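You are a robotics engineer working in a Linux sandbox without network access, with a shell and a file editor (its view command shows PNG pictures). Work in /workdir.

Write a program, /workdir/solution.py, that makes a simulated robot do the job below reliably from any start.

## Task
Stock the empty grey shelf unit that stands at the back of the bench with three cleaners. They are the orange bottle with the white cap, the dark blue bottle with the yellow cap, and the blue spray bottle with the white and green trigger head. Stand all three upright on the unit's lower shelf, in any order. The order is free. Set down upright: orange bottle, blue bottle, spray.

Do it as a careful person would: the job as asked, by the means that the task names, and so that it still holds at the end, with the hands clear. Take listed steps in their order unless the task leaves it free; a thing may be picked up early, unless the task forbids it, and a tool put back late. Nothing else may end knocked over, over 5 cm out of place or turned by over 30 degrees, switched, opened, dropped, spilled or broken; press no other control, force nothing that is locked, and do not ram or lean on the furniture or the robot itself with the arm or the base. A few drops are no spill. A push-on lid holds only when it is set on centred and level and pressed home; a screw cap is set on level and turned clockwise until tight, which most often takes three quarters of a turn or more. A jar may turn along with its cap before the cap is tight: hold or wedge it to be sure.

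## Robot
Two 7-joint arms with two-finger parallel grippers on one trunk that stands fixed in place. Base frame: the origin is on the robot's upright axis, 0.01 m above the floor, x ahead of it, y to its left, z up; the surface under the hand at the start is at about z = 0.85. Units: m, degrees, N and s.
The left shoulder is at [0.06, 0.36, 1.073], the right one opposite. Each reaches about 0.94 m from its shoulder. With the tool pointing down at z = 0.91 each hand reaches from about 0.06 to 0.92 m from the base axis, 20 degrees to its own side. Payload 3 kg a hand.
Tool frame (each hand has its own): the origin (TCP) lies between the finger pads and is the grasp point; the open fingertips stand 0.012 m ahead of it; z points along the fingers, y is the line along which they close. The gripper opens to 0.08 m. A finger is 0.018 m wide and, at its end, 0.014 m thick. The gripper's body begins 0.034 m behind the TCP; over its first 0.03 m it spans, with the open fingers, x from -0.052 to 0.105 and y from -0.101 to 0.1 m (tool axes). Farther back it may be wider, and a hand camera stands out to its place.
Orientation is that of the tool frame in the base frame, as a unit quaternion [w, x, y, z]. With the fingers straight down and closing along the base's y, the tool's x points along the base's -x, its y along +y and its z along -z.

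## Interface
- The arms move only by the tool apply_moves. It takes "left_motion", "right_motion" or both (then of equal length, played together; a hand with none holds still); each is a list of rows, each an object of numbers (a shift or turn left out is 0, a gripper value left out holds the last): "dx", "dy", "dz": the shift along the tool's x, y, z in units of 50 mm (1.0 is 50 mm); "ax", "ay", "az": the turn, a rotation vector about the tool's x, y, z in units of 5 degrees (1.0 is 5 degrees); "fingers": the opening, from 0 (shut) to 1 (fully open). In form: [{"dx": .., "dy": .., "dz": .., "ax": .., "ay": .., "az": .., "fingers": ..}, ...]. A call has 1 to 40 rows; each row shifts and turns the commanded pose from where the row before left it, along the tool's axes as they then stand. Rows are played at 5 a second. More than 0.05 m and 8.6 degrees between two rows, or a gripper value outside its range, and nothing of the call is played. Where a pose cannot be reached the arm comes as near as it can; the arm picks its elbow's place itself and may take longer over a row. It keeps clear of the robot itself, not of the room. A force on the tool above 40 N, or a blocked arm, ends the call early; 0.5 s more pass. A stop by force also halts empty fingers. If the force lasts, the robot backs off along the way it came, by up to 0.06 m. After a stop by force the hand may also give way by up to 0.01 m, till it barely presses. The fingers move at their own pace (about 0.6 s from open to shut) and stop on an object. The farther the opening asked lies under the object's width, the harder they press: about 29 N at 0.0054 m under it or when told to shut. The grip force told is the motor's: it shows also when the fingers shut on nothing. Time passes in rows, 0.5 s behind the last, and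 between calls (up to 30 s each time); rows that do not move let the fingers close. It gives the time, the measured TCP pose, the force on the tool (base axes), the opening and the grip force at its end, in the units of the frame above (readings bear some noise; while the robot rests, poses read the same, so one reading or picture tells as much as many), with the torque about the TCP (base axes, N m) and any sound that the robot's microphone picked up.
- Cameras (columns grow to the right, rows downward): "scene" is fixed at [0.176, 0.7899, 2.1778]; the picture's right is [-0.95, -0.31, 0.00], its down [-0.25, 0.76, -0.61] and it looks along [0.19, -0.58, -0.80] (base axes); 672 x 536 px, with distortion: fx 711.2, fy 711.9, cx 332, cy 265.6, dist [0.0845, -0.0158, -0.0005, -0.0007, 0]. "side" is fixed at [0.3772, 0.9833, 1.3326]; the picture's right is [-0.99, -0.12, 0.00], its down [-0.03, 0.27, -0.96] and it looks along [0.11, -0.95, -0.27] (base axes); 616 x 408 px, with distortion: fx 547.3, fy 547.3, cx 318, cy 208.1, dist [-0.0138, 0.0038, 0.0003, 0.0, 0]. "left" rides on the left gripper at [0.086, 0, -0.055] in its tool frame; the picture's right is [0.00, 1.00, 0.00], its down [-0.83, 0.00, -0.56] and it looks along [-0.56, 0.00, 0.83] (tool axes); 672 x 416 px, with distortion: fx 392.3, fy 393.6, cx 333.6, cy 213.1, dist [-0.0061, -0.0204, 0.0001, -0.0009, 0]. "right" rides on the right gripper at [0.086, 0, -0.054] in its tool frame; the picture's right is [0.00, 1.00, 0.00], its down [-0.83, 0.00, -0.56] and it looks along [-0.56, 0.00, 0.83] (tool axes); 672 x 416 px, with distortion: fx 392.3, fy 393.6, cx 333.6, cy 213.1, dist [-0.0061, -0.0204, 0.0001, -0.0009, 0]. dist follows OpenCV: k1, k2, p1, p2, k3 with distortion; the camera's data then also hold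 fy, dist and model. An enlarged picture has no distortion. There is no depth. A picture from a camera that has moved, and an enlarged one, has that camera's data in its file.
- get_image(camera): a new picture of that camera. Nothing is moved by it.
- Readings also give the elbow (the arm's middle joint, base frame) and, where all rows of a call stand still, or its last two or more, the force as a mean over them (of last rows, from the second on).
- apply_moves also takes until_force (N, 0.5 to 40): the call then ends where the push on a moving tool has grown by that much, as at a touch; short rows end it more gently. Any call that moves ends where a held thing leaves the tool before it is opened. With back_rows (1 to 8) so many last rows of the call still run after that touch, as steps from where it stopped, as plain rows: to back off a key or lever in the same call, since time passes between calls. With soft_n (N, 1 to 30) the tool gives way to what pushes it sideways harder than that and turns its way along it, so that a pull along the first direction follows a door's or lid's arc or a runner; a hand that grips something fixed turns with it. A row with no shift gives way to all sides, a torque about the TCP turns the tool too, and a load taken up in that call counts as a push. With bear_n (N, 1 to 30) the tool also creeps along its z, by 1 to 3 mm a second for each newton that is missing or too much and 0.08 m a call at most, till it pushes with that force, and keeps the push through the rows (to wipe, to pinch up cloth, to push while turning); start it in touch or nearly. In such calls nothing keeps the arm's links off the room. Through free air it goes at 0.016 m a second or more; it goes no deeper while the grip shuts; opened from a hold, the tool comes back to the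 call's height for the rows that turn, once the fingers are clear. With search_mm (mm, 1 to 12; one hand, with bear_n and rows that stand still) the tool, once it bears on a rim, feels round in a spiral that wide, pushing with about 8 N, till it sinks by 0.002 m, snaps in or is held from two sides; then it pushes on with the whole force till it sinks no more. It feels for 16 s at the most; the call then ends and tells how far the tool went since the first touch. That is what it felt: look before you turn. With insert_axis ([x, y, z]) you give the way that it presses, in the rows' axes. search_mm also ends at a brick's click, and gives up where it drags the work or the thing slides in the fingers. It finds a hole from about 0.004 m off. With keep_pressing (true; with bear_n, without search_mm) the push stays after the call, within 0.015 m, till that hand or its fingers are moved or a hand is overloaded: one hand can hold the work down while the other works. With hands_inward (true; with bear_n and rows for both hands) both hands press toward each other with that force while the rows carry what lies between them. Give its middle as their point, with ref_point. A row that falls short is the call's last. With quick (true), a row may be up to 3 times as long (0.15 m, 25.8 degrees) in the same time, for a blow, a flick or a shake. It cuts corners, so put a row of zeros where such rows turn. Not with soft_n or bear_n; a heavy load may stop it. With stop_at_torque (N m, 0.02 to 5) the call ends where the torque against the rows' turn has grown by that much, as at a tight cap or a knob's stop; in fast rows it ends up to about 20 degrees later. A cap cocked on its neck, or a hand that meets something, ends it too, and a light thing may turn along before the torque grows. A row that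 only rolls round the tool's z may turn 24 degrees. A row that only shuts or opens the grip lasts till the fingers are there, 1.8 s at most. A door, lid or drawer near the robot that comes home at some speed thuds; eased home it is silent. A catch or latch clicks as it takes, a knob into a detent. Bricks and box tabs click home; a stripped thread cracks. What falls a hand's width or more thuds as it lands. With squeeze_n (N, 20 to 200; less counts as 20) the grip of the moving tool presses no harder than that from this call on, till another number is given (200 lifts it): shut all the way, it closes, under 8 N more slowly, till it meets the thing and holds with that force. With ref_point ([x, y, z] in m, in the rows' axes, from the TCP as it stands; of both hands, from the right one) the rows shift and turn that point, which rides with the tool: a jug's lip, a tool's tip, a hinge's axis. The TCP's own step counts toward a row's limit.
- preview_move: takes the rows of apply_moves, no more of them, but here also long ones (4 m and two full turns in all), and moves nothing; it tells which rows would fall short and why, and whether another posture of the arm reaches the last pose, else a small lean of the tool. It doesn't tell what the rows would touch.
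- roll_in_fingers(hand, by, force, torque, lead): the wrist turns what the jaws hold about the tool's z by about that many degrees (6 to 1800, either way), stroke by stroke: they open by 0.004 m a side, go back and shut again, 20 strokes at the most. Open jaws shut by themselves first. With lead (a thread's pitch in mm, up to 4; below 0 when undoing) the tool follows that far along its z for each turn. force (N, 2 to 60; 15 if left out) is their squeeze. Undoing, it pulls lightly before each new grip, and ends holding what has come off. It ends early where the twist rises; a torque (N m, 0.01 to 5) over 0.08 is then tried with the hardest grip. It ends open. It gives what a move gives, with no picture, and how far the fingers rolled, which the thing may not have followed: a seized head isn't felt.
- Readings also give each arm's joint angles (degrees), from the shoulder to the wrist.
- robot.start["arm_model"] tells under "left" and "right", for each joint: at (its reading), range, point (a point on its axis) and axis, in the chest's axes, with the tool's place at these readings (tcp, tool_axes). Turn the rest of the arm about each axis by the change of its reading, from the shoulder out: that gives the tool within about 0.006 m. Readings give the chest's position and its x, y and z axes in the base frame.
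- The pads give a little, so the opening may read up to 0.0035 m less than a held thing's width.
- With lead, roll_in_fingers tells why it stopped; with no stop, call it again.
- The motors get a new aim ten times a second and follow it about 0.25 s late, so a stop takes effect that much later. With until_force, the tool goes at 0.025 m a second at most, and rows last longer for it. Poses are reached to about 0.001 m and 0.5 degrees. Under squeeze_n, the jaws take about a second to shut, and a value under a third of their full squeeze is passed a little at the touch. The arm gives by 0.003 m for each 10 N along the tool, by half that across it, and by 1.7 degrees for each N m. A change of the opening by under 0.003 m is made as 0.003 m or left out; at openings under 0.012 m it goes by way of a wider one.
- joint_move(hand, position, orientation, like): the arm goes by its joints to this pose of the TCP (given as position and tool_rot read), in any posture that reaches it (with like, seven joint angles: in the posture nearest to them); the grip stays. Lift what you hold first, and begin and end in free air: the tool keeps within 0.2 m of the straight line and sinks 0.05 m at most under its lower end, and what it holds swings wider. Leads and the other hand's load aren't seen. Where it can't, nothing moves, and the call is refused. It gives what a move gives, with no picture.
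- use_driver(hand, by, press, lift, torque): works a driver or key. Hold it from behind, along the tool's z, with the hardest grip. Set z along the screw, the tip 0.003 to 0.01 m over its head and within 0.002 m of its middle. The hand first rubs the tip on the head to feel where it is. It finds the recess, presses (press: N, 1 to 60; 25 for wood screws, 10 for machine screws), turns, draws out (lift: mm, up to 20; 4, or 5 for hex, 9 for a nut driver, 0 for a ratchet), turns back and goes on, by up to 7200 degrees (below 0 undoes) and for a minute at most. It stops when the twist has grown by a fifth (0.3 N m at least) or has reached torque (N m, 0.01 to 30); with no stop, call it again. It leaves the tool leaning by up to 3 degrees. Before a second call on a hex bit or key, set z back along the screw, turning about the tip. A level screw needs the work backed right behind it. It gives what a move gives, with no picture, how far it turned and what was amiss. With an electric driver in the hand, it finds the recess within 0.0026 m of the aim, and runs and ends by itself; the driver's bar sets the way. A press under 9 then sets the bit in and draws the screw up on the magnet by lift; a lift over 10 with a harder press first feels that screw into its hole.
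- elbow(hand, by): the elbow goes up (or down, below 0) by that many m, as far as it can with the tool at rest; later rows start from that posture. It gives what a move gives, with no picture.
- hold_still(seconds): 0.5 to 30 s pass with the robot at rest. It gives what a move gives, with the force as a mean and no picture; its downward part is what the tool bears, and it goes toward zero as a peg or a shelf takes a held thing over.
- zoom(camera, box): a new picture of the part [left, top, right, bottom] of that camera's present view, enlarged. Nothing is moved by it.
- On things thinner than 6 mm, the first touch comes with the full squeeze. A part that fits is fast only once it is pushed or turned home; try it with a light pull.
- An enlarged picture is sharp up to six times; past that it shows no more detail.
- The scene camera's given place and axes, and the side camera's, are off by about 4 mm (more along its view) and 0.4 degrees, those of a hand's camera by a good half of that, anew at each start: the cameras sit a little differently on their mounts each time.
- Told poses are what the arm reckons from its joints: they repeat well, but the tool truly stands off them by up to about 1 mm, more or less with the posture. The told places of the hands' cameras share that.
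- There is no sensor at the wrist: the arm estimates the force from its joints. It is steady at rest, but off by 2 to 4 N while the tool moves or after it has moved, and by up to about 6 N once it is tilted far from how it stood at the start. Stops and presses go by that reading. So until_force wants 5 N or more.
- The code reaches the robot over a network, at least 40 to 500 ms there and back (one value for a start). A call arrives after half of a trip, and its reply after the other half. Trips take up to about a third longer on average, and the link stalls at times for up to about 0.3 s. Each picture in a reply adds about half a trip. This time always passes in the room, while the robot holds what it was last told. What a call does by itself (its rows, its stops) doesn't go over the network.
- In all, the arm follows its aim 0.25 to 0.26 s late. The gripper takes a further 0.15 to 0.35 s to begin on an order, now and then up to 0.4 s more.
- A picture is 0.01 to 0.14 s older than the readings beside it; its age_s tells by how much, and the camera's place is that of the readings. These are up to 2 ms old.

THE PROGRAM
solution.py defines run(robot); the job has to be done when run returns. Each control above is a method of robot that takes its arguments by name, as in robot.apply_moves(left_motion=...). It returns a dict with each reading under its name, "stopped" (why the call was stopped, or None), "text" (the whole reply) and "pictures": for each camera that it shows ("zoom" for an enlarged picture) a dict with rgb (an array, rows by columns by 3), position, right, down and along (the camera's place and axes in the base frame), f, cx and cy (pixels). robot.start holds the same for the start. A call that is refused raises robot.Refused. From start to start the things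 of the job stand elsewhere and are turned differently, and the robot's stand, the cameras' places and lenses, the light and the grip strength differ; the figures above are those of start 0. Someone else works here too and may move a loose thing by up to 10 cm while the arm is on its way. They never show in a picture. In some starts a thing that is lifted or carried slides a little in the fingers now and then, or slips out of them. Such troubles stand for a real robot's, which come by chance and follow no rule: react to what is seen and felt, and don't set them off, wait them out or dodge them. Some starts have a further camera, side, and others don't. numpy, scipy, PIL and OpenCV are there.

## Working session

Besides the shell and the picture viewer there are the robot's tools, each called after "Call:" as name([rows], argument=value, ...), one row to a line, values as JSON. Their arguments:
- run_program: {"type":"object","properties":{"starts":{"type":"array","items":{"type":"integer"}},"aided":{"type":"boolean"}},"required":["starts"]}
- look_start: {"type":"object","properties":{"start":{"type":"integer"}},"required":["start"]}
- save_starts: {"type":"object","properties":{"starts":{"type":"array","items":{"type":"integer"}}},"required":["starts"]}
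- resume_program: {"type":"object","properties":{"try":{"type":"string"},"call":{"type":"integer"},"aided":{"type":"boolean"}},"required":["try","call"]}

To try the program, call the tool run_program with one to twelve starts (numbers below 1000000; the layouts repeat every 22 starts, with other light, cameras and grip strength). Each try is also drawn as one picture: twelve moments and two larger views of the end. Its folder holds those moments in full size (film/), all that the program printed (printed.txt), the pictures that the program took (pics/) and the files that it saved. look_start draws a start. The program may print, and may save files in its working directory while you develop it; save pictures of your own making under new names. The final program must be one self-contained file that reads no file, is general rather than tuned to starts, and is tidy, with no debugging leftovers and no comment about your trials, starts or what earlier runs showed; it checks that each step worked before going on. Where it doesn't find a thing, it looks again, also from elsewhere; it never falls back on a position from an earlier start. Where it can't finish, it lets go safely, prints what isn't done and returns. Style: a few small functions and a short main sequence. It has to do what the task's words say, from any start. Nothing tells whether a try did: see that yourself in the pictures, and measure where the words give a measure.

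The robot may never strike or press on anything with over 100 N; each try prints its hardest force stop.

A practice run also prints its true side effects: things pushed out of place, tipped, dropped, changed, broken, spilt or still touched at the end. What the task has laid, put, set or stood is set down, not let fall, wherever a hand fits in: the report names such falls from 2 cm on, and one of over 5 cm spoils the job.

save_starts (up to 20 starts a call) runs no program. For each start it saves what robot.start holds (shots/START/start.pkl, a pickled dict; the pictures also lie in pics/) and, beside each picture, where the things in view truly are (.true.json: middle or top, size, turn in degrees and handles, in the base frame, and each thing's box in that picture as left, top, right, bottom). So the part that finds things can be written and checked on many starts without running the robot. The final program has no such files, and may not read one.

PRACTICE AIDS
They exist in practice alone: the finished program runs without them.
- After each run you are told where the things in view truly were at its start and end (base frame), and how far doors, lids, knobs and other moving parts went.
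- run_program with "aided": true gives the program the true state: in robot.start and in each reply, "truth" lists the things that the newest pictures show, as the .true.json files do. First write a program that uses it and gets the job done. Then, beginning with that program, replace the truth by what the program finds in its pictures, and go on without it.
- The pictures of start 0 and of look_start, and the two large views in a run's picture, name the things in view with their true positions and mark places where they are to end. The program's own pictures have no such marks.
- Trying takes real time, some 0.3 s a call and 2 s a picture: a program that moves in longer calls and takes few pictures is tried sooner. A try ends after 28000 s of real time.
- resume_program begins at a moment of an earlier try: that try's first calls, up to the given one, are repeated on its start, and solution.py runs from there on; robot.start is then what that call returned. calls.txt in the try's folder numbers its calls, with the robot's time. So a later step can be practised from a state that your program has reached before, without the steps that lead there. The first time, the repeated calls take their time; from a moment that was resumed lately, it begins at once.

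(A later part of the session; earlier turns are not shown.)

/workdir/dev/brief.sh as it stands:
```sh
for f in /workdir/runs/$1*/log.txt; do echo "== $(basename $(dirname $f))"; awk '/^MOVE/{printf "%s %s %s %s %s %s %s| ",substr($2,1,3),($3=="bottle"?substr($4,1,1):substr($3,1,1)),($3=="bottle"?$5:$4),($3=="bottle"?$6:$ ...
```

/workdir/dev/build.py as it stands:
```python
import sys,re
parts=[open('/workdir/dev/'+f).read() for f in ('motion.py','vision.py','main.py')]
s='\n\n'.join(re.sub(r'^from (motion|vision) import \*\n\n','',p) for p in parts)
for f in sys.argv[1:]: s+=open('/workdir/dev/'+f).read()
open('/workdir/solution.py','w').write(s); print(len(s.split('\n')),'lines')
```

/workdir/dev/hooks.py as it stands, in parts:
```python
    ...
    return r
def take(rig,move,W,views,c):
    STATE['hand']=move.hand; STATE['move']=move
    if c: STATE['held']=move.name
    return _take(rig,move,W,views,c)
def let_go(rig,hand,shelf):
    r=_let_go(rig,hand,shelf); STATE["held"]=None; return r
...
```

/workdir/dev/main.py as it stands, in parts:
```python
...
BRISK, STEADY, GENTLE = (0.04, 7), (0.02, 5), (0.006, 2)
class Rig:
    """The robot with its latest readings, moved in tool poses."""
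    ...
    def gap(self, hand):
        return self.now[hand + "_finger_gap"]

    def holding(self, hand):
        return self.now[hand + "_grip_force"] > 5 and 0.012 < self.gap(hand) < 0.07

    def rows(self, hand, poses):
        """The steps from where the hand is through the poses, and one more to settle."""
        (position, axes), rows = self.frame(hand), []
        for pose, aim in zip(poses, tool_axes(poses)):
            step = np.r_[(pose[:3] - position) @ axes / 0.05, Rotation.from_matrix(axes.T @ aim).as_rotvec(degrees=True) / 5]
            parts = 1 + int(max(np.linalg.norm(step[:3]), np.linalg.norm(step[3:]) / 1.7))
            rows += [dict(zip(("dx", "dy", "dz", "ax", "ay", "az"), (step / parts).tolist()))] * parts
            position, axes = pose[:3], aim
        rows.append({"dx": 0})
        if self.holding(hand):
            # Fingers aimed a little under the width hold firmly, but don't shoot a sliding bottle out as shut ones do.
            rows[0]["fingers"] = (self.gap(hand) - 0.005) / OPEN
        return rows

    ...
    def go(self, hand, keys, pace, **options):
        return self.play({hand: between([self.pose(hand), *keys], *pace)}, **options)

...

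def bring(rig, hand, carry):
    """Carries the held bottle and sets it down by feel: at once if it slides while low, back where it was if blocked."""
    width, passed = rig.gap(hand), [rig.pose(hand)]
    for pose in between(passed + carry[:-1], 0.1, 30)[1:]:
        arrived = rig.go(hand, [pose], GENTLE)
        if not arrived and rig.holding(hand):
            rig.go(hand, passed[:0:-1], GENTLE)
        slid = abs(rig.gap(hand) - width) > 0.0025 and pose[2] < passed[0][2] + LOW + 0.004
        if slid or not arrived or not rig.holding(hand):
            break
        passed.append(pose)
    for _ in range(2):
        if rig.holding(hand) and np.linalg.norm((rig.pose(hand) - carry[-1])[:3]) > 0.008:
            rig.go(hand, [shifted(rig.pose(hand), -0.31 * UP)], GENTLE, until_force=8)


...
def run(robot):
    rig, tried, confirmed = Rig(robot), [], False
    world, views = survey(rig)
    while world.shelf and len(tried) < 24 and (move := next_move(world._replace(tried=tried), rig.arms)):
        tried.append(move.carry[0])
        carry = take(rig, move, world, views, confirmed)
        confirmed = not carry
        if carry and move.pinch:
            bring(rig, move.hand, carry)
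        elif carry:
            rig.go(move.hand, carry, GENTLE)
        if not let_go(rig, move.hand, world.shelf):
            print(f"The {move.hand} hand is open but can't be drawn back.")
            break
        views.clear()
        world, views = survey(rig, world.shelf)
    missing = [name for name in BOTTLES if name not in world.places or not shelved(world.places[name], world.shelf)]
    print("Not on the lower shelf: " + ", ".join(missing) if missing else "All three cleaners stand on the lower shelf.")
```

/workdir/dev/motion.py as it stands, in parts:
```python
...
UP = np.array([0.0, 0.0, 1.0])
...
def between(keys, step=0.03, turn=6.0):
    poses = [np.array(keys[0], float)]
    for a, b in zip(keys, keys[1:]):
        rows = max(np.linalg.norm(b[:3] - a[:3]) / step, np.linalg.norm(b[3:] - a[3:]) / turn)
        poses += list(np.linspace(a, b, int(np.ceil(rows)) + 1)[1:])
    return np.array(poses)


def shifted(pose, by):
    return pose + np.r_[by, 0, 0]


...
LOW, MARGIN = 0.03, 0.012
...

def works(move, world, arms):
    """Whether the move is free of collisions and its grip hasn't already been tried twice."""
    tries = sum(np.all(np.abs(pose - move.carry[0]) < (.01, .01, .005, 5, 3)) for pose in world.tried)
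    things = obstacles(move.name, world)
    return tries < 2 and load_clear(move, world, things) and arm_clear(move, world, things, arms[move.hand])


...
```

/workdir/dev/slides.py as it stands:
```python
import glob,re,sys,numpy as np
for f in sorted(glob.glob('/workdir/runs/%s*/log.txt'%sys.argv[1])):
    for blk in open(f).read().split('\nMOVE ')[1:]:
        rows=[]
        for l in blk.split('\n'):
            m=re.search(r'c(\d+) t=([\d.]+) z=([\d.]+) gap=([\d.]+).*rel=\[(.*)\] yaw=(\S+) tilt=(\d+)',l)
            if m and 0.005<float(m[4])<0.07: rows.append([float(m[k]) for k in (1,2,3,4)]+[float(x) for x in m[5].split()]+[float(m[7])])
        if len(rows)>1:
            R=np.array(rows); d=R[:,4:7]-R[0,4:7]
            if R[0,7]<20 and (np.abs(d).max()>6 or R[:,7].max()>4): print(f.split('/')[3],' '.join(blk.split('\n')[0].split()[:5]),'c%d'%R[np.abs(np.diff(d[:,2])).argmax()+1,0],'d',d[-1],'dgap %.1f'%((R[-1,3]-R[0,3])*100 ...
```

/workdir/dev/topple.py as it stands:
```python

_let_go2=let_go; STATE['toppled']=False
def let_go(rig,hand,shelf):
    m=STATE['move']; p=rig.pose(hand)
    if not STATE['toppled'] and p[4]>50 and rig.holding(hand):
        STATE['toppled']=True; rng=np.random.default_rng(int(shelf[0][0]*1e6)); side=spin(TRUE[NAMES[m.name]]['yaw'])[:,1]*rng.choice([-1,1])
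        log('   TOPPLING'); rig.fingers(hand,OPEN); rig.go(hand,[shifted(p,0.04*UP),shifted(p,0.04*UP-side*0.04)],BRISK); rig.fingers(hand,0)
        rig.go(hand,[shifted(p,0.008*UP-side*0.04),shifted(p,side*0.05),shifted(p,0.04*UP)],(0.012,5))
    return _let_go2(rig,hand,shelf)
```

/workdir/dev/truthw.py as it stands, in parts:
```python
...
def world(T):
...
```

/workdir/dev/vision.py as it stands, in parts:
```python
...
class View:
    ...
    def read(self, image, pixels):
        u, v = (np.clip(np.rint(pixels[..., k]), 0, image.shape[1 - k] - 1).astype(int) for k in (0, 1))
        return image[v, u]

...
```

Call:
run_program(starts=[11,17,18,19], aided=true)

```text
start 11: the program ran to its end; ended at 354 s after 137 calls; force stops 0; side effects: none; picture: runs/024_start11/film.png
truly, at the start (base frame, m): bathroom cleaner bottle middle [0.444, 0.232, 0.983], turned -98.0 degrees; lower display shelf top [0.932, 0.112, 0.94], turned -90.0 degrees; toilet gel bottle middle [0.534, -0.208, 0.964], turned -24.0 degrees; glass cleaner spray middle [0.574, 0.181, 0.999], turned -77.0 degrees; front glass spray trigger middle [0.567, 0.212, 1.083], turned to -0.0 degrees (shut 0.0, open 20.0); bathroom cleaner cap middle [0.444, 0.232, 1.084], turned -98.0 degrees; toilet gel cap middle [0.534, -0.208, 1.065], turned -24.0 degrees; boxed bulb middle [0.694, -0.196, 0.927], turned -78.0 degrees; print key middle [0.763, -0.336, 0.972], slid to -0.0 (shut 0.0, open 0.002); clear key middle [0.762, -0.391, 0.972], slid to -0.0 (shut 0.0, open 0.002); labeller roll lid middle [0.849, -0.367, 0.976], turned to -0.0 degrees (shut 0.0, open 105.0)
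truly, at the end (base frame, m): bathroom cleaner bottle middle [0.924, 0.236, 1.053], turned 168.0 degrees; lower display shelf top [0.932, 0.112, 0.94], turned -90.0 degrees; toilet gel bottle middle [0.923, -0.015, 1.034], turned 0.0 degrees; glass cleaner spray middle [0.915, 0.112, 1.069], turned -25.0 degrees
truly, parts that move: front glass spray trigger turns from 0 (shut) to 20 (open) degrees: -0 at the start, -0 to -0 on the way, -0 at the end; print key slides from 0 (shut) to 2 (open) mm: -0 at the start, -0 to -0 on the way, -0 at the end; clear key slides from 0 (shut) to 2 (open) mm: -0 at the start, -0 to -0 on the way, -0 at the end; labeller roll lid turns from 0 (shut) to 105 (open) degrees: -0 at the start, -0 to -0 on the way, -0 at the end; left bench drawer slides from 0 (shut) to 330 (open) mm: 0 at the start, 0 to 0 on the way, 0 at the end
All three cleaners stand on the lower shelf.

start 17: the program ran to its end; ended at 320 s after 136 calls; force stops 0; side effects: none; picture: runs/024_start17/film.png
truly, at the start (base frame, m): bathroom cleaner bottle middle [0.421, 0.129, 0.98], turned -30.0 degrees; lower display shelf top [0.904, -0.021, 0.937], turned -95.0 degrees; toilet gel bottle middle [0.453, -0.272, 0.961], turned 119.0 degrees; glass cleaner spray middle [0.578, 0.154, 0.996], turned 132.0 degrees; toilet gel cap middle [0.453, -0.272, 1.062], turned 119.0 degrees; front glass spray trigger middle [0.599, 0.131, 1.081], turned to -0.0 degrees (shut 0.0, open 20.0); bathroom cleaner cap middle [0.421, 0.129, 1.082], turned -30.0 degrees; boxed bulb middle [0.68, -0.264, 0.925], turned -83.0 degrees; print key middle [0.697, -0.453, 0.969], slid to -0.0 (shut 0.0, open 0.002); clear key middle [0.691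, -0.508, 0.969], slid to -0.0 (shut 0.0, open 0.002); labeller roll lid middle [0.78, -0.491, 0.973], turned to -0.0 degrees (shut 0.0, open 105.0); price labeller middle [0.736, -0.548, 0.975], turned -95.0 degrees
truly, at the end (base frame, m): bathroom cleaner bottle middle [0.898, 0.111, 1.05], turned -28.0 degrees; lower display shelf top [0.904, -0.021, 0.937], turned -95.0 degrees; toilet gel bottle middle [0.873, -0.145, 1.031], turned 178.0 degrees; glass cleaner spray middle [0.89, -0.024, 1.067], turned 26.0 degrees
truly, parts that move: front glass spray trigger turns from 0 (shut) to 20 (open) degrees: -0 at the start, -0 to -0 on the way, -0 at the end; print key slides from 0 (shut) to 2 (open) mm: -0 at the start, -0 to -0 on the way, -0 at the end; clear key slides from 0 (shut) to 2 (open) mm: -0 at the start, -0 to -0 on the way, -0 at the end; labeller roll lid turns from 0 (shut) to 105 (open) degrees: -0 at the start, -0 to -0 on the way, -0 at the end; left bench drawer slides from 0 (shut) to 330 (open) mm: 0 at the start, 0 to 0 on the way, 0 at the end
All three cleaners stand on the lower shelf.

start 18: the program ran to its end; ended at 323 s after 132 calls; force stops 0; side effects: none; picture: runs/024_start18/film.png
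truly, at the start (base frame, m): bathroom cleaner bottle middle [0.429, 0.207, 0.97], turned -44.0 degrees; lower display shelf top [0.891, 0.007, 0.927], turned -93.0 degrees; toilet gel bottle middle [0.481, -0.137, 0.951], turned -133.0 degrees; glass cleaner spray middle [0.578, 0.108, 0.986], turned 60.0 degrees; bathroom cleaner cap middle [0.429, 0.207, 1.072], turned -44.0 degrees; toilet gel cap middle [0.481, -0.137, 1.052], turned -133.0 degrees; front glass spray trigger middle [0.562, 0.081, 1.071], turned to -0.0 degrees (shut 0.0, open 20.0); boxed bulb middle [0.679, -0.224, 0.915], turned -81.0 degrees; print key middle [0.702, -0.434, 0.959], slid to -0.0 (shut 0.0, open 0.002)
truly, at the end (base frame, m): bathroom cleaner bottle middle [0.889, 0.13, 1.04], turned -27.0 degrees; lower display shelf top [0.891, 0.007, 0.927], turned -93.0 degrees; toilet gel bottle middle [0.876, -0.121, 1.021], turned 169.0 degrees; glass cleaner spray middle [0.89, 0.001, 1.056], turned 141.0 degrees
truly, parts that move: front glass spray trigger turns from 0 (shut) to 20 (open) degrees: -0 at the start, -0 to -0 on the way, -0 at the end; print key slides from 0 (shut) to 2 (open) mm: -0 at the start, -0 to -0 on the way, -0 at the end; left bench drawer slides from 0 (shut) to 330 (open) mm: 0 at the start, 0 to 0 on the way, 0 at the end; clear key slides from 0 (shut) to 2 (open) mm: -0 at the start, -0 to -0 on the way, -0 at the end; labeller roll lid turns from 0 (shut) to 105 (open) degrees: -0 at the start, -0 to -0 on the way, -0 at the end
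All three cleaners stand on the lower shelf.

start 19: the program ran to its end; ended at 289 s after 132 calls; force stops 0; side effects: none; picture: runs/024_start19/film.png
truly, at the start (base frame, m): bathroom cleaner bottle middle [0.368, 0.122, 0.969], turned 30.0 degrees; lower display shelf top [0.892, 0.02, 0.926], turned -86.0 degrees; toilet gel bottle middle [0.535, -0.205, 0.95], turned -176.0 degrees; glass cleaner spray middle [0.615, -0.098, 0.985], turned -175.0 degrees; toilet gel cap middle [0.535, -0.205, 1.051], turned -176.0 degrees; front glass spray trigger middle [0.646, -0.095, 1.07], turned to -0.0 degrees (shut 0.0, open 20.0); bathroom cleaner cap middle [0.368, 0.122, 1.071], turned 30.0 degrees; boxed bulb middle [0.711, -0.263, 0.914], turned -74.0 degrees; print key middle [0.758, -0.44, 0.958], slid to -0.0 (shut 0.0, open 0.002); clear key middle [0.762, -0.495, 0.958], slid to -0.0 (shut 0.0, open 0.002); labeller roll lid middle [0.846, -0.464, 0.962], turned to -0.0 degrees (shut 0.0, open 105.0)
truly, at the end (base frame, m): bathroom cleaner bottle middle [0.874, 0.14, 1.039], turned -2.0 degrees; lower display shelf top [0.892, 0.02, 0.926], turned -86.0 degrees; toilet gel bottle middle [0.892, -0.104, 1.02], turned -155.0 degrees; glass cleaner spray middle [0.887, 0.016, 1.055], turned 139.0 degrees
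truly, parts that move: front glass spray trigger turns from 0 (shut) to 20 (open) degrees: -0 at the start, -0 to -0 on the way, -0 at the end; print key slides from 0 (shut) to 2 (open) mm: -0 at the start, -0 to -0 on the way, -0 at the end; clear key slides from 0 (shut) to 2 (open) mm: -0 at the start, -0 to -0 on the way, -0 at the end; labeller roll lid turns from 0 (shut) to 105 (open) degrees: -0 at the start, -0 to -0 on the way, -0 at the end; left bench drawer slides from 0 (shut) to 330 (open) mm: 0 at the start, 0 to 0 on the way, 0 at the end
All three cleaners stand on the lower shelf.
```

```bash
cd /workdir/dev; bash brief.sh 024; python slides.py 024
```

```text
== 024_start11
blu r h-22>4 d22>22   2s| ora l h57>-23 d65>65   20s| spr l h-76>-24 d22>22   1s| ora l h2>-42 d65>65   1s| ora l h-45>-14 d22>22   1s| 
== 024_start17
spr l h-47>-125 d90>90   3s| spr r h56>29 d35>35   2s| ora l h-31>-47 d65>65   2s| ora l h-52>-29 d22>22   1s| blu r h-62>-1 d22>22   1s| 
== 024_start18
spr l h-119>-38 d35>35   2s| ora l h-40>-46 d90>90   5s| ora l h-48>-28 d22>22   1s| blu l h50>5 d90>90   66s| blu l h2>-8 d22>22   1s| 
== 024_start19
spr r h4>-56 d90>90   3s| spr l h-53>-40 d22>22   2s| ora l h37>-0 d22>22   1s| blu r h5>46 d90>90   6s| blu r h48>28 d35>35   1s| 
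024_start17 orange bottle left h-31>-47 d65>65 c63 d [ -1.   0. -27.] dgap 0.0 tilt 1.0
024_start17 orange bottle left h-52>-29 d22>22 c92 d [-1.  0. -4.] dgap -0.4 tilt 5.0
024_start17 blue bottle right h-62>-1 d22>22 c116 d [  3.   1. -10.] dgap -1.2 tilt 7.0
```

View /workdir/dev/a.png

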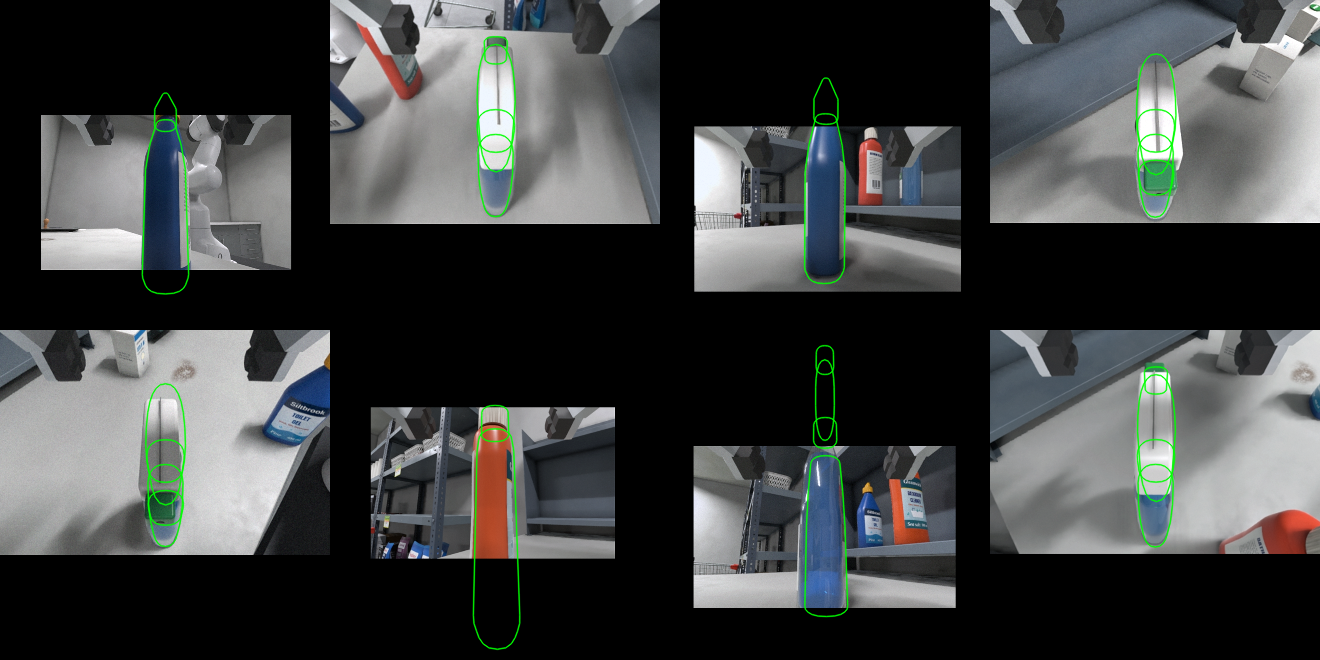

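```bash
cd /workdir/runs; tail -n 20 024_start17/log.txt | cut -c1-150
```

```text
MOVE blue bottle right h-62>-1 d22>22 z0.978 cost 0.72 to [ -10. -126.    0.] 1s
   homed
   c110 t=257.4 z=0.977 gap=0.0800 g=0 Fz=-0.4 rel=[ 13.   2. -16.] yaw=-179 tilt=0
   c111 t=259.4 z=0.978 gap=0.0437 g=24 Fz=-1.2 rel=[ 13.   0. -16.] yaw=-179 tilt=0
   c112 t=261.3 z=1.007 gap=0.0437 g=16 Fz=-6.8 rel=[ 14.   1. -17.] yaw=-179 tilt=1
   c113 t=265.4 z=1.007 gap=0.0437 g=17 Fz=-6.6 rel=[ 12.   0. -16.] yaw=-179 tilt=1
   c114 t=269.5 z=1.008 gap=0.0433 g=14 Fz=-7.2 rel=[ 14.   0. -21.] yaw=-180 tilt=2
   c115 t=273.6 z=1.006 gap=0.0433 g=15 Fz=-5.4 rel=[ 15.   0. -21.] yaw=-180 tilt=2
   c116 t=277.7 z=1.008 gap=0.0425 g=13 Fz=-8.2 rel=[ 16.   1. -27.] yaw=-180 tilt=7
   c117 t=280.9 z=1.030 gap=0.0425 g=16 Fz=-6.1 rel=[ 16.   0. -27.] yaw=-180 tilt=7
   c118 t=284.0 z=1.050 gap=0.0425 g=15 Fz=-6.9 rel=[ 16.  -0. -26.] yaw=180 tilt=7
   c119 t=287.1 z=1.071 gap=0.0425 g=15 Fz=-4.2 rel=[ 16.   1. -26.] yaw=-180 tilt=7
   c120 t=290.6 z=1.071 gap=0.0425 g=15 Fz=-5.4 rel=[ 17.   1. -27.] yaw=-180 tilt=7
   c121 t=293.9 z=1.072 gap=0.0425 g=15 Fz=-7.2 rel=[ 16.   1. -27.] yaw=180 tilt=7
   c122 t=295.6 z=1.061 gap=0.0425 g=15 Fz=-5.0 rel=[ 16.   0. -26.] yaw=180 tilt=7 touch
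   c123 t=296.8 z=1.061 gap=0.0425 g=15 Fz=-3.7 rel=[ 16.   1. -26.] yaw=180 tilt=7 touch
   c124 t=298.3 z=1.061 gap=0.0796 g=0 Fz=0.5 rel=[  5.   0. -29.] yaw=180 tilt=0
   c125 t=300.0 z=1.061 gap=0.0796 g=0 Fz=1.5 rel=[ 75.   0. -30.] yaw=180 tilt=0
   c126 t=305.1 z=1.451 gap=0.0796 g=0 Fz=-2.0 rel=[ 601.  -21. -420.] yaw=158 tilt=0
SURVEY c136 ev11 n=6 ora SHELF [-21. 130.   0.] err[-4. -1. -1.] -0 | blu SHELF [ -23. -126.    0.] err[-5.  0. -1.] 5 | spr SHELF [-10.  -1.   0.] er
```

```bash
cd /workdir/dev; python - <<'E'
s=open('main.py').read()
def rep(a,b):
    global s
    assert s.count(a)==1,a
    s=s.replace(a,b)
rep("(self.gap(hand) - 0.005)","(self.gap(hand) - 0.0065)")
a=s.index('def bring'); b=s.index('def let_go')
s=s[:a]+'''def bring(rig, hand, carry):
    """Carries the held bottle and sets it down by feel: at its goal, or where it last was low if it slides or is blocked."""
    width, start, way_back = rig.gap(hand), rig.pose(hand), []
    for pose in between([start, *carry[:-1]], 0.1, 30)[1:]:
        if abs(rig.gap(hand) - width) > 0.0025 or not rig.go(hand, [pose], GENTLE):
            if rig.holding(hand):
                rig.go(hand, way_back, GENTLE)
            break
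        way_back = [pose] + (way_back if pose[2] > start[2] + LOW + 0.004 else [])
    for _ in range(2):
        if rig.holding(hand) and np.linalg.norm((rig.pose(hand) - carry[-1])[:3]) > 0.008:
            rig.go(hand, [shifted(rig.pose(hand), -0.31 * UP)], GENTLE, until_force=8)


'''+s[b:]
rep("    rig, tried, confirmed = Rig(robot), [], False","    rig, tried = Rig(robot), []")
rep("""        tried.append(move.carry[0])
        carry = take(rig, move, world, views, confirmed)
        confirmed = not carry
""","""        carry = take(rig, move, world, views, confirmed=repeats(move, tried[-1:]) > 0)
        tried.append(move)
""")
open('main.py','w').write(s)
s=open('motion.py').read()
rep('''def works(move, world, arms):
    """Whether the move is free of collisions and its grip hasn't already been tried twice."""
    tries = sum(np.all(np.abs(pose - move.carry[0]) < (.01, .01, .005, 5, 3)) for pose in world.tried)
''','''def repeats(move, tried):
    return sum(np.all(np.abs(other.carry[0] - move.carry[0]) < (.01, .01, .005, 5, 3)) for other in tried)


def works(move, world, arms):
    """Whether the move is free of collisions and its grip hasn't already been tried twice."""
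''')
rep("return tries < 2 and","return repeats(move, world.tried) < 2 and")
open('motion.py','w').write(s)
s=open('hooks.py').read()
rep("def take(rig,move,W,views,c):\n","def take(rig,move,W,views,confirmed):\n    c=confirmed\n")
open('hooks.py','w').write(s)
E
python build.py hooks.py topple.py
```

```text
882 lines
```

Call:
run_program(starts=[1,7,6,19], aided=true)

```text
start 1: the program ran to its end; ended at 646 s after 287 calls; force stops 0; side effects: none; picture: runs/025_start1/film.png
truly, at the start (base frame, m): bathroom cleaner bottle middle [0.392, 0.109, 0.969], turned -4.0 degrees; lower display shelf top [0.925, -0.073, 0.926], turned -92.0 degrees; toilet gel bottle middle [0.393, 0.014, 0.95], turned 67.0 degrees; glass cleaner spray middle [0.753, -0.088, 0.985], turned 10.0 degrees; front glass spray trigger middle [0.722, -0.093, 1.07], turned to -0.0 degrees (shut 0.0, open 20.0); bathroom cleaner cap middle [0.392, 0.109, 1.071], turned -4.0 degrees; boxed bulb middle [0.716, -0.311, 0.914], turned -80.0 degrees; print key middle [0.743, -0.517, 0.958], slid to -0.0 (shut 0.0, open 0.002); toilet gel cap middle [0.393, 0.014, 1.051], turned 67.0 degrees; clear key middle [0.741, -0.572, 0.958], slid to -0.0 (shut 0.0, open 0.002); labeller roll lid middle [0.828, -0.55, 0.962], turned to -0.0 degrees (shut 0.0, open 105.0)
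truly, at the end (base frame, m): bathroom cleaner bottle middle [0.913, -0.208, 1.039], turned 10.0 degrees; lower display shelf top [0.925, -0.073, 0.926], turned -92.0 degrees; toilet gel bottle middle [0.917, -0.079, 1.02], turned 29.0 degrees; glass cleaner spray middle [0.914, 0.05, 1.055], turned -26.0 degrees
truly, parts that move: front glass spray trigger turns from 0 (shut) to 20 (open) degrees: -0 at the start, -0 to -0 on the way, -0 at the end; print key slides from 0 (shut) to 2 (open) mm: -0 at the start, -0 to -0 on the way, -0 at the end; clear key slides from 0 (shut) to 2 (open) mm: -0 at the start, -0 to -0 on the way, -0 at the end; labeller roll lid turns from 0 (shut) to 105 (open) degrees: -0 at the start, -0 to -0 on the way, -0 at the end; left bench drawer slides from 0 (shut) to 330 (open) mm: 0 at the start, 0 to 0 on the way, 0 at the end; order carton back flap turns from -90 (shut) to 60 (open) degrees: 18 at the start, 18 to 18 on the way, 18 at the end
All three cleaners stand on the lower shelf.

start 7: the program ran to its end; ended at 529 s after 248 calls; force stops 0; side effects: none; picture: runs/025_start7/film.png
truly, at the start (base frame, m): bathroom cleaner bottle middle [0.379, 0.094, 0.969], turned 88.0 degrees; lower display shelf top [0.871, -0.041, 0.926], turned -91.0 degrees; toilet gel bottle middle [0.272, -0.012, 0.95], turned -169.0 degrees; glass cleaner spray middle [0.579, -0.112, 0.985], turned -87.0 degrees; front glass spray trigger middle [0.578, -0.08, 1.07], turned to -0.0 degrees (shut 0.0, open 20.0); bathroom cleaner cap middle [0.379, 0.094, 1.071], turned 88.0 degrees; boxed bulb middle [0.688, -0.349, 0.914], turned -79.0 degrees; print key middle [0.699, -0.489, 0.958], slid to -0.0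 (shut 0.0, open 0.002); toilet gel cap middle [0.272, -0.012, 1.051], turned -169.0 degrees; clear key middle [0.698, -0.544, 0.958], slid to -0.0 (shut 0.0, open 0.002); labeller roll lid middle [0.785, -0.52, 0.962], turned to -0.0 degrees (shut 0.0, open 105.0)
truly, at the end (base frame, m): bathroom cleaner bottle middle [0.862, 0.085, 1.039], turned -178.0 degrees; lower display shelf top [0.871, -0.041, 0.926], turned -91.0 degrees; toilet gel bottle middle [0.862, -0.166, 1.02], turned -159.0 degrees; glass cleaner spray middle [0.869, -0.036, 1.055], turned -145.0 degrees
truly, parts that move: front glass spray trigger turns from 0 (shut) to 20 (open) degrees: -0 at the start, -0 to -0 on the way, -0 at the end; print key slides from 0 (shut) to 2 (open) mm: -0 at the start, -0 to -0 on the way, -0 at the end; clear key slides from 0 (shut) to 2 (open) mm: -0 at the start, -0 to -0 on the way, -0 at the end; labeller roll lid turns from 0 (shut) to 105 (open) degrees: -0 at the start, -0 to -0 on the way, -0 at the end
All three cleaners stand on the lower shelf.

start 6: the program ran to its end; ended at 512 s after 231 calls; force stops 0; side effects: none; picture: runs/025_start6/film.png
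truly, at the start (base frame, m): bathroom cleaner bottle middle [0.42, 0.105, 0.965], turned 96.0 degrees; lower display shelf top [0.905, 0.011, 0.922], turned -87.0 degrees; toilet gel bottle middle [0.341, 0.024, 0.946], turned 57.0 degrees; glass cleaner spray middle [0.54, -0.272, 0.981], turned 158.0 degrees; front glass spray trigger middle [0.569, -0.284, 1.066], turned to -0.0 degrees (shut 0.0, open 20.0); bathroom cleaner cap middle [0.42, 0.105, 1.067], turned 96.0 degrees; boxed bulb middle [0.719, -0.262, 0.91], turned -75.0 degrees; toilet gel cap middle [0.341, 0.024, 1.047], turned 57.0 degrees; print key middle [0.763, -0.447, 0.954], slid to -0.0 (shut 0.0, open 0.002); clear key middle [0.766, -0.502, 0.954], slid to -0.0 (shut 0.0, open 0.002); labeller roll lid middle [0.851, -0.472, 0.958], turned to -0.0 degrees (shut 0.0, open 105.0); price labeller middle [0.816, -0.534, 0.96], turned -87.0 degrees
truly, at the end (base frame, m): bathroom cleaner bottle middle [0.894, 0.01, 1.035], turned 177.0 degrees; lower display shelf top [0.905, 0.011, 0.922], turned -87.0 degrees; toilet gel bottle middle [0.907, -0.119, 1.016], turned 4.0 degrees; glass cleaner spray middle [0.893, 0.129, 1.051], turned 160.0 degrees
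truly, parts that move: front glass spray trigger turns from 0 (shut) to 20 (open) degrees: -0 at the start, -0 to -0 on the way, -0 at the end; print key slides from 0 (shut) to 2 (open) mm: -0 at the start, -0 to -0 on the way, -0 at the end; clear key slides from 0 (shut) to 2 (open) mm: -0 at the start, -0 to -0 on the way, -0 at the end; labeller roll lid turns from 0 (shut) to 105 (open) degrees: -0 at the start, -0 to -0 on the way, -0 at the end; left bench drawer slides from 0 (shut) to 330 (open) mm: 0 at the start, 0 to 0 on the way, 0 at the end
All three cleaners stand on the lower shelf.

start 19: the program ran to its end; ended at 453 s after 205 calls; force stops 0; side effects: none; picture: runs/025_start19/film.png
truly, at the start (base frame, m): bathroom cleaner bottle middle [0.368, 0.122, 0.969], turned 30.0 degrees; lower display shelf top [0.892, 0.02, 0.926], turned -86.0 degrees; toilet gel bottle middle [0.535, -0.205, 0.95], turned -176.0 degrees; glass cleaner spray middle [0.615, -0.098, 0.985], turned -175.0 degrees; toilet gel cap middle [0.535, -0.205, 1.051], turned -176.0 degrees; front glass spray trigger middle [0.646, -0.095, 1.07], turned to -0.0 degrees (shut 0.0, open 20.0); bathroom cleaner cap middle [0.368, 0.122, 1.071], turned 30.0 degrees; boxed bulb middle [0.711, -0.263, 0.914], turned -74.0 degrees; print key middle [0.758, -0.44, 0.958], slid to -0.0 (shut 0.0, open 0.002); clear key middle [0.762, -0.495, 0.958], slid to -0.0 (shut 0.0, open 0.002); labeller roll lid middle [0.846, -0.464, 0.962], turned to -0.0 degrees (shut 0.0, open 105.0)
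truly, at the end (base frame, m): bathroom cleaner bottle middle [0.871, 0.139, 1.039], turned -1.0 degrees; lower display shelf top [0.892, 0.02, 0.926], turned -86.0 degrees; toilet gel bottle middle [0.89, -0.106, 1.02], turned -153.0 degrees; glass cleaner spray middle [0.887, 0.014, 1.055], turned 139.0 degrees
truly, parts that move: front glass spray trigger turns from 0 (shut) to 20 (open) degrees: -0 at the start, -0 to -0 on the way, -0 at the end; print key slides from 0 (shut) to 2 (open) mm: -0 at the start, -0 to -0 on the way, -0 at the end; clear key slides from 0 (shut) to 2 (open) mm: -0 at the start, -0 to -0 on the way, -0 at the end; labeller roll lid turns from 0 (shut) to 105 (open) degrees: -0 at the start, -0 to -0 on the way, -0 at the end; left bench drawer slides from 0 (shut) to 330 (open) mm: 0 at the start, 0 to 0 on the way, 0 at the end; order carton front flap turns from -90 (shut) to 60 (open) degrees: 22.7 at the start, 22.7 to 22.7 on the way, 22.7 at the end
All three cleaners stand on the lower shelf.
```

```bash
cd /workdir/dev; bash brief.sh 025 | sed -E 's/ err\[[^]]*\] -?[0-9]+ \|/ |/g; s/ \| box.*//'
```

```text
== 025_start1
spr r h11>58 d65>65   3s| 
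   TOPPLING

SURVEY c36 ev3 n=6 ora up [-542.  174.  -70.] | blu up [-538.   78.  -70.] | spr FALLEN [-172.   97.  -48.] tilt 90 true 91 err[10.  0. -5.]
spr r h9>-35 d56>56 RAKE  1s| 
SURVEY c56 ev5 n=6 ora up [-541.  174.  -70.] | blu up [-537.   78.  -70.] | spr FALLEN [-115.   84.  -51.] tilt 89 true 91 err[ 9. -6. -6.]
spr r h44>60 d90>91   5s| 
SURVEY c81 ev7 n=6 ora up [-541.  174.  -70.] | blu up [-537.   78.  -70.] | spr FALLEN [-331.  -90.  -48.] tilt 89 true 91 err[ 7. -7. -5.]
spr r h55>60 d90>91   3s| 
SURVEY c102 ev9 n=6 ora up [-542.  174.  -70.] | blu up [-537.   78.  -70.] | spr FALLEN [-409. -152.  -48.] tilt 89 true 91 err[ 6. -6. -4.]
spr r h59>59 d90>177   1s| spr l h-27>-62 d65>65   2s| 
   NOT THERE
spr l h-27>-62 d65>65   2s| spr l h-62>-26 d35>35   1s| blu r h68>40 d65>65   2s| blu r h45>32 d22>22   1s| ora r h-3>40 d90>90   2s| ora r h44>12 d35>35   1s| 
== 025_start19
spr r h4>-56 d90>90   3s| 
   TOPPLING

SURVEY c37 ev3 n=6 ora up [-516.  140.  -70.] | blu up [-374. -200.  -70.] | spr FALLEN [-275.  -18.  -51.] tilt 74 true 75 err[ 3. -7. -1.]
spr l h37>-90 d74>89   6s| 
SURVEY c62 ev5 n=6 ora up [-516.  139.  -70.] | blu up [-374. -200.  -70.] | spr FALLEN [-314.   99.  -43.] tilt 91 true 91 err[-7.  0.  1.]
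spr l h-91>-91 d98>11   2s| spr l h-5>-56 d90>90   3s| spr l h-55>-40 d22>22   2s| ora l h38>-0 d22>22   1s| blu r h4>46 d90>90   5s| blu r h50>28 d35>35   1s| 
== 025_start6
ora l h-79>-57 d65>65   2s| 
   TOPPLING

SURVEY c38 ev3 n=6 ora FALLEN [-218.  -11.  -44.] tilt 90 true 90 err[ 1. -3.  4.] | blu up [-563.   45.  -70.] | spr up [-390. -260.  -70.]
ora l h32>-90 d100>101   6s| 
SURVEY c61 ev5 n=6 ora FALLEN [-172.   -2.  -44.] tilt 90 true 90 err[ 1. -3.  3.] | blu up [-563.   45.  -70.] | spr up [-390. -260.  -70.]
ora r h8>90 d90>91   5s| 
SURVEY c84 ev7 n=6 ora FALLEN [-315.  178.  -44.] tilt 90 true 90 err[ 1. -3.  3.] | blu up [-563.   45.  -70.] | spr up [-390. -260.  -70.]
ora l h-90>-90 d100>13   1s| ora l h1>-1 d35>35   2s| spr r h-21>-39 d65>65   2s| spr l h-36>-21 d35>35   1s| blu l h-110>-117 d22>22   2s| blu r h62>7 d35>35   1s| 
== 025_start7
spr r h92>41 d90>90   2s| 
   TOPPLING

SURVEY c36 ev3 n=6 ora up [-496.  125.  -70.] | blu up [-601.   17.  -70.] | spr FALLEN [-197.   62.  -44.] tilt 90 true 91 err[-5. -7. -3.]
spr l h-53>-90 d90>91   3s| 
SURVEY c58 ev5 n=6 ora up [-496.  125.  -70.] | blu up [-601.   17.  -70.] | spr FALLEN [-312.  138.  -43.] tilt 92 true 91 err[-7. -3. -5.]
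spr l h-88>-90 d90>91   2s| 
SURVEY c79 ev7 n=6 ora up [-496.  125.  -70.] | blu up [-601.   17.  -70.] | spr FALLEN [-321.  142.  -42.] tilt 92 true 91 err[-7. -3. -5.]
spr l h-91>-91 d75>162   1s| spr r h-2>41 d90>90   2s| spr r h39>33 d35>35   2s| ora l h-92>-43 d65>65   3s| ora r h-42>3 d22>22   1s| blu r h15>59 d90>90   3s| blu r h60>23 d35>35   1s| 
```

```bash
cd /workdir/dev; mkdir -p v025; cp motion.py vision.py main.py v025/; awk 'length>120{print FILENAME":"FNR": "$0}' motion.py vision.py main.py; grep -ho 'box\[[^]]*\]' ../runs/01[6-9]*/log.txt ../runs/02*/log.txt | tr -d 'box[]' | awk '{d=sqrt($1*$1+$2*$2); n++; if(d>m)m=d} END{print n,m}'; grep -h SURVEY ../runs/01[6-8]*/log.txt ../runs/02[3-5]*/log.txt | grep -vc box
```

```text
motion.py:143:                      for x in np.linspace(-1, 1, 3) * (h[0] - h[1]) for z in np.linspace(-1, 1, 4) * max(h[2] - h[1], 0)])
motion.py:309:             move = cheapest(by_the_neck(name, lifted + [(np.r_[goal[:2], edge[2]], aim, rise + 5), (goal, aim, 1)]), world, arms)
motion.py:326:             moves.append(Move(name, hand, [hook, end, shifted(end, 0.06 * UP)], abs(slant) / 900 - length - along, pinch=False))
motion.py:344:     others = [box for other, place in world.places.items() if other != name for box in boxes_at(place, BOTTLES[other].boxes)]
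motion.py:384:     return repeats(move, world.tried) < 2 and load_clear(move, world, things) and arm_clear(move, world, things, arms[move.hand])
motion.py:396:     return [y for f in filled for y in (f - PITCH, f + PITCH) if abs(y) < 0.18 and np.abs(np.subtract(filled, y)).min() > 0.11]
motion.py:407:     return all(cheapest(shelvings(name, holds(name, w, {hand: arms[hand]}, BOTTLES[name].faces[:2]), w), w, arms, 1) for w in worlds)
motion.py:411:     """A move that shelves a bottle, or else one that sets it down in front of the shelf, turned so that the next can."""
motion.py:414:     for name, hand, x, y, slant in itertools.product(ways, HANDS, (-.2, -.27, -.35), (-.14, -.07, 0, .07, .14), (42, 60, 22)):
motion.py:437:     for limit, plan in ((2, toward_shelf), (5, toward_shelf), (5, out_of_the_way), (99, toward_shelf), (99, out_of_the_way)):
vision.py:12:     "orange bottle": [("red", [(0, .040, .020, 0), (.006, .043, .0225, 0), (.17, .043, .0225, 0), (.187, .034, .021, 0), (.197, .019, .017, 0)]),
vision.py:14:     "blue bottle": [("blue", [(0, .037, .020, 0), (.006, .040, .0225, 0), (.11, .040, .0225, 0), (.14, .030, .019, 0), (.173, .012, .012, 0)]),
vision.py:46:         self.shades = {"bright": np.log((r + g + b) / 3 + 0.1), "red": np.clip(2 * (r - b), .05, .8), "blue": np.clip(2 * (b - r), .05, .8),
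vision.py:95:     outlines = [("slate", [(FRONT, y, z) for y, z in ((SIDE, .4), (SIDE, .19), (SIDE, -.021), (0, -.021), (-SIDE, -.021), (-SIDE, .19), (-SIDE, .4))]),
vision.py:97:     poses = grid(np.arange(0.78, 1.02, .015), np.arange(-0.25, 0.36, .015), np.arange(0.90, 0.97, .015), np.arange(-15, 16, 3))
vision.py:164:             shown, hits = shown + view.read(view.clear, pixels) / len(heights), hits + view.read(view.blobs[colour], pixels)
vision.py:175:     ups = [UP] if standing else [spin(a) @ (np.cos(rise), 0, np.sin(rise)) for a in range(0, 360, 15) for rise in (0, 0.4)]
main.py:39:             step = np.r_[(pose[:3] - position) @ axes / 0.05, Rotation.from_matrix(axes.T @ aim).as_rotvec(degrees=True) / 5]
main.py:53:             self.now = self.robot.apply_moves(**{hand + "_motion": self.rows(hand, parts[hand]) for hand in parts}, **options)
main.py:54:             if self.now["stopped"] or any(np.linalg.norm((self.pose(hand) - parts[hand][-1])[:3]) > 0.015 for hand in parts):
main.py:76:                 self.now = self.robot.joint_move(hand=hand, position=park[:3].tolist(), orientation=[w, *xyz], like=rest.tolist())
main.py:85:     """Looks the bench and the shelf over, from further places if something is missed. Returns the world and the views."""
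main.py:104:     """Goes to the bottle, checks that it is still there and takes hold. Returns the poses to carry it through, or None."""
main.py:122:     """Carries the held bottle and sets it down by feel: at its goal, or where it last was low if it slides or is blocked."""
main.py:161:     print("Not on the lower shelf: " + ", ".join(missing) if missing else "All three cleaners stand on the lower shelf.")
153 5
0
```

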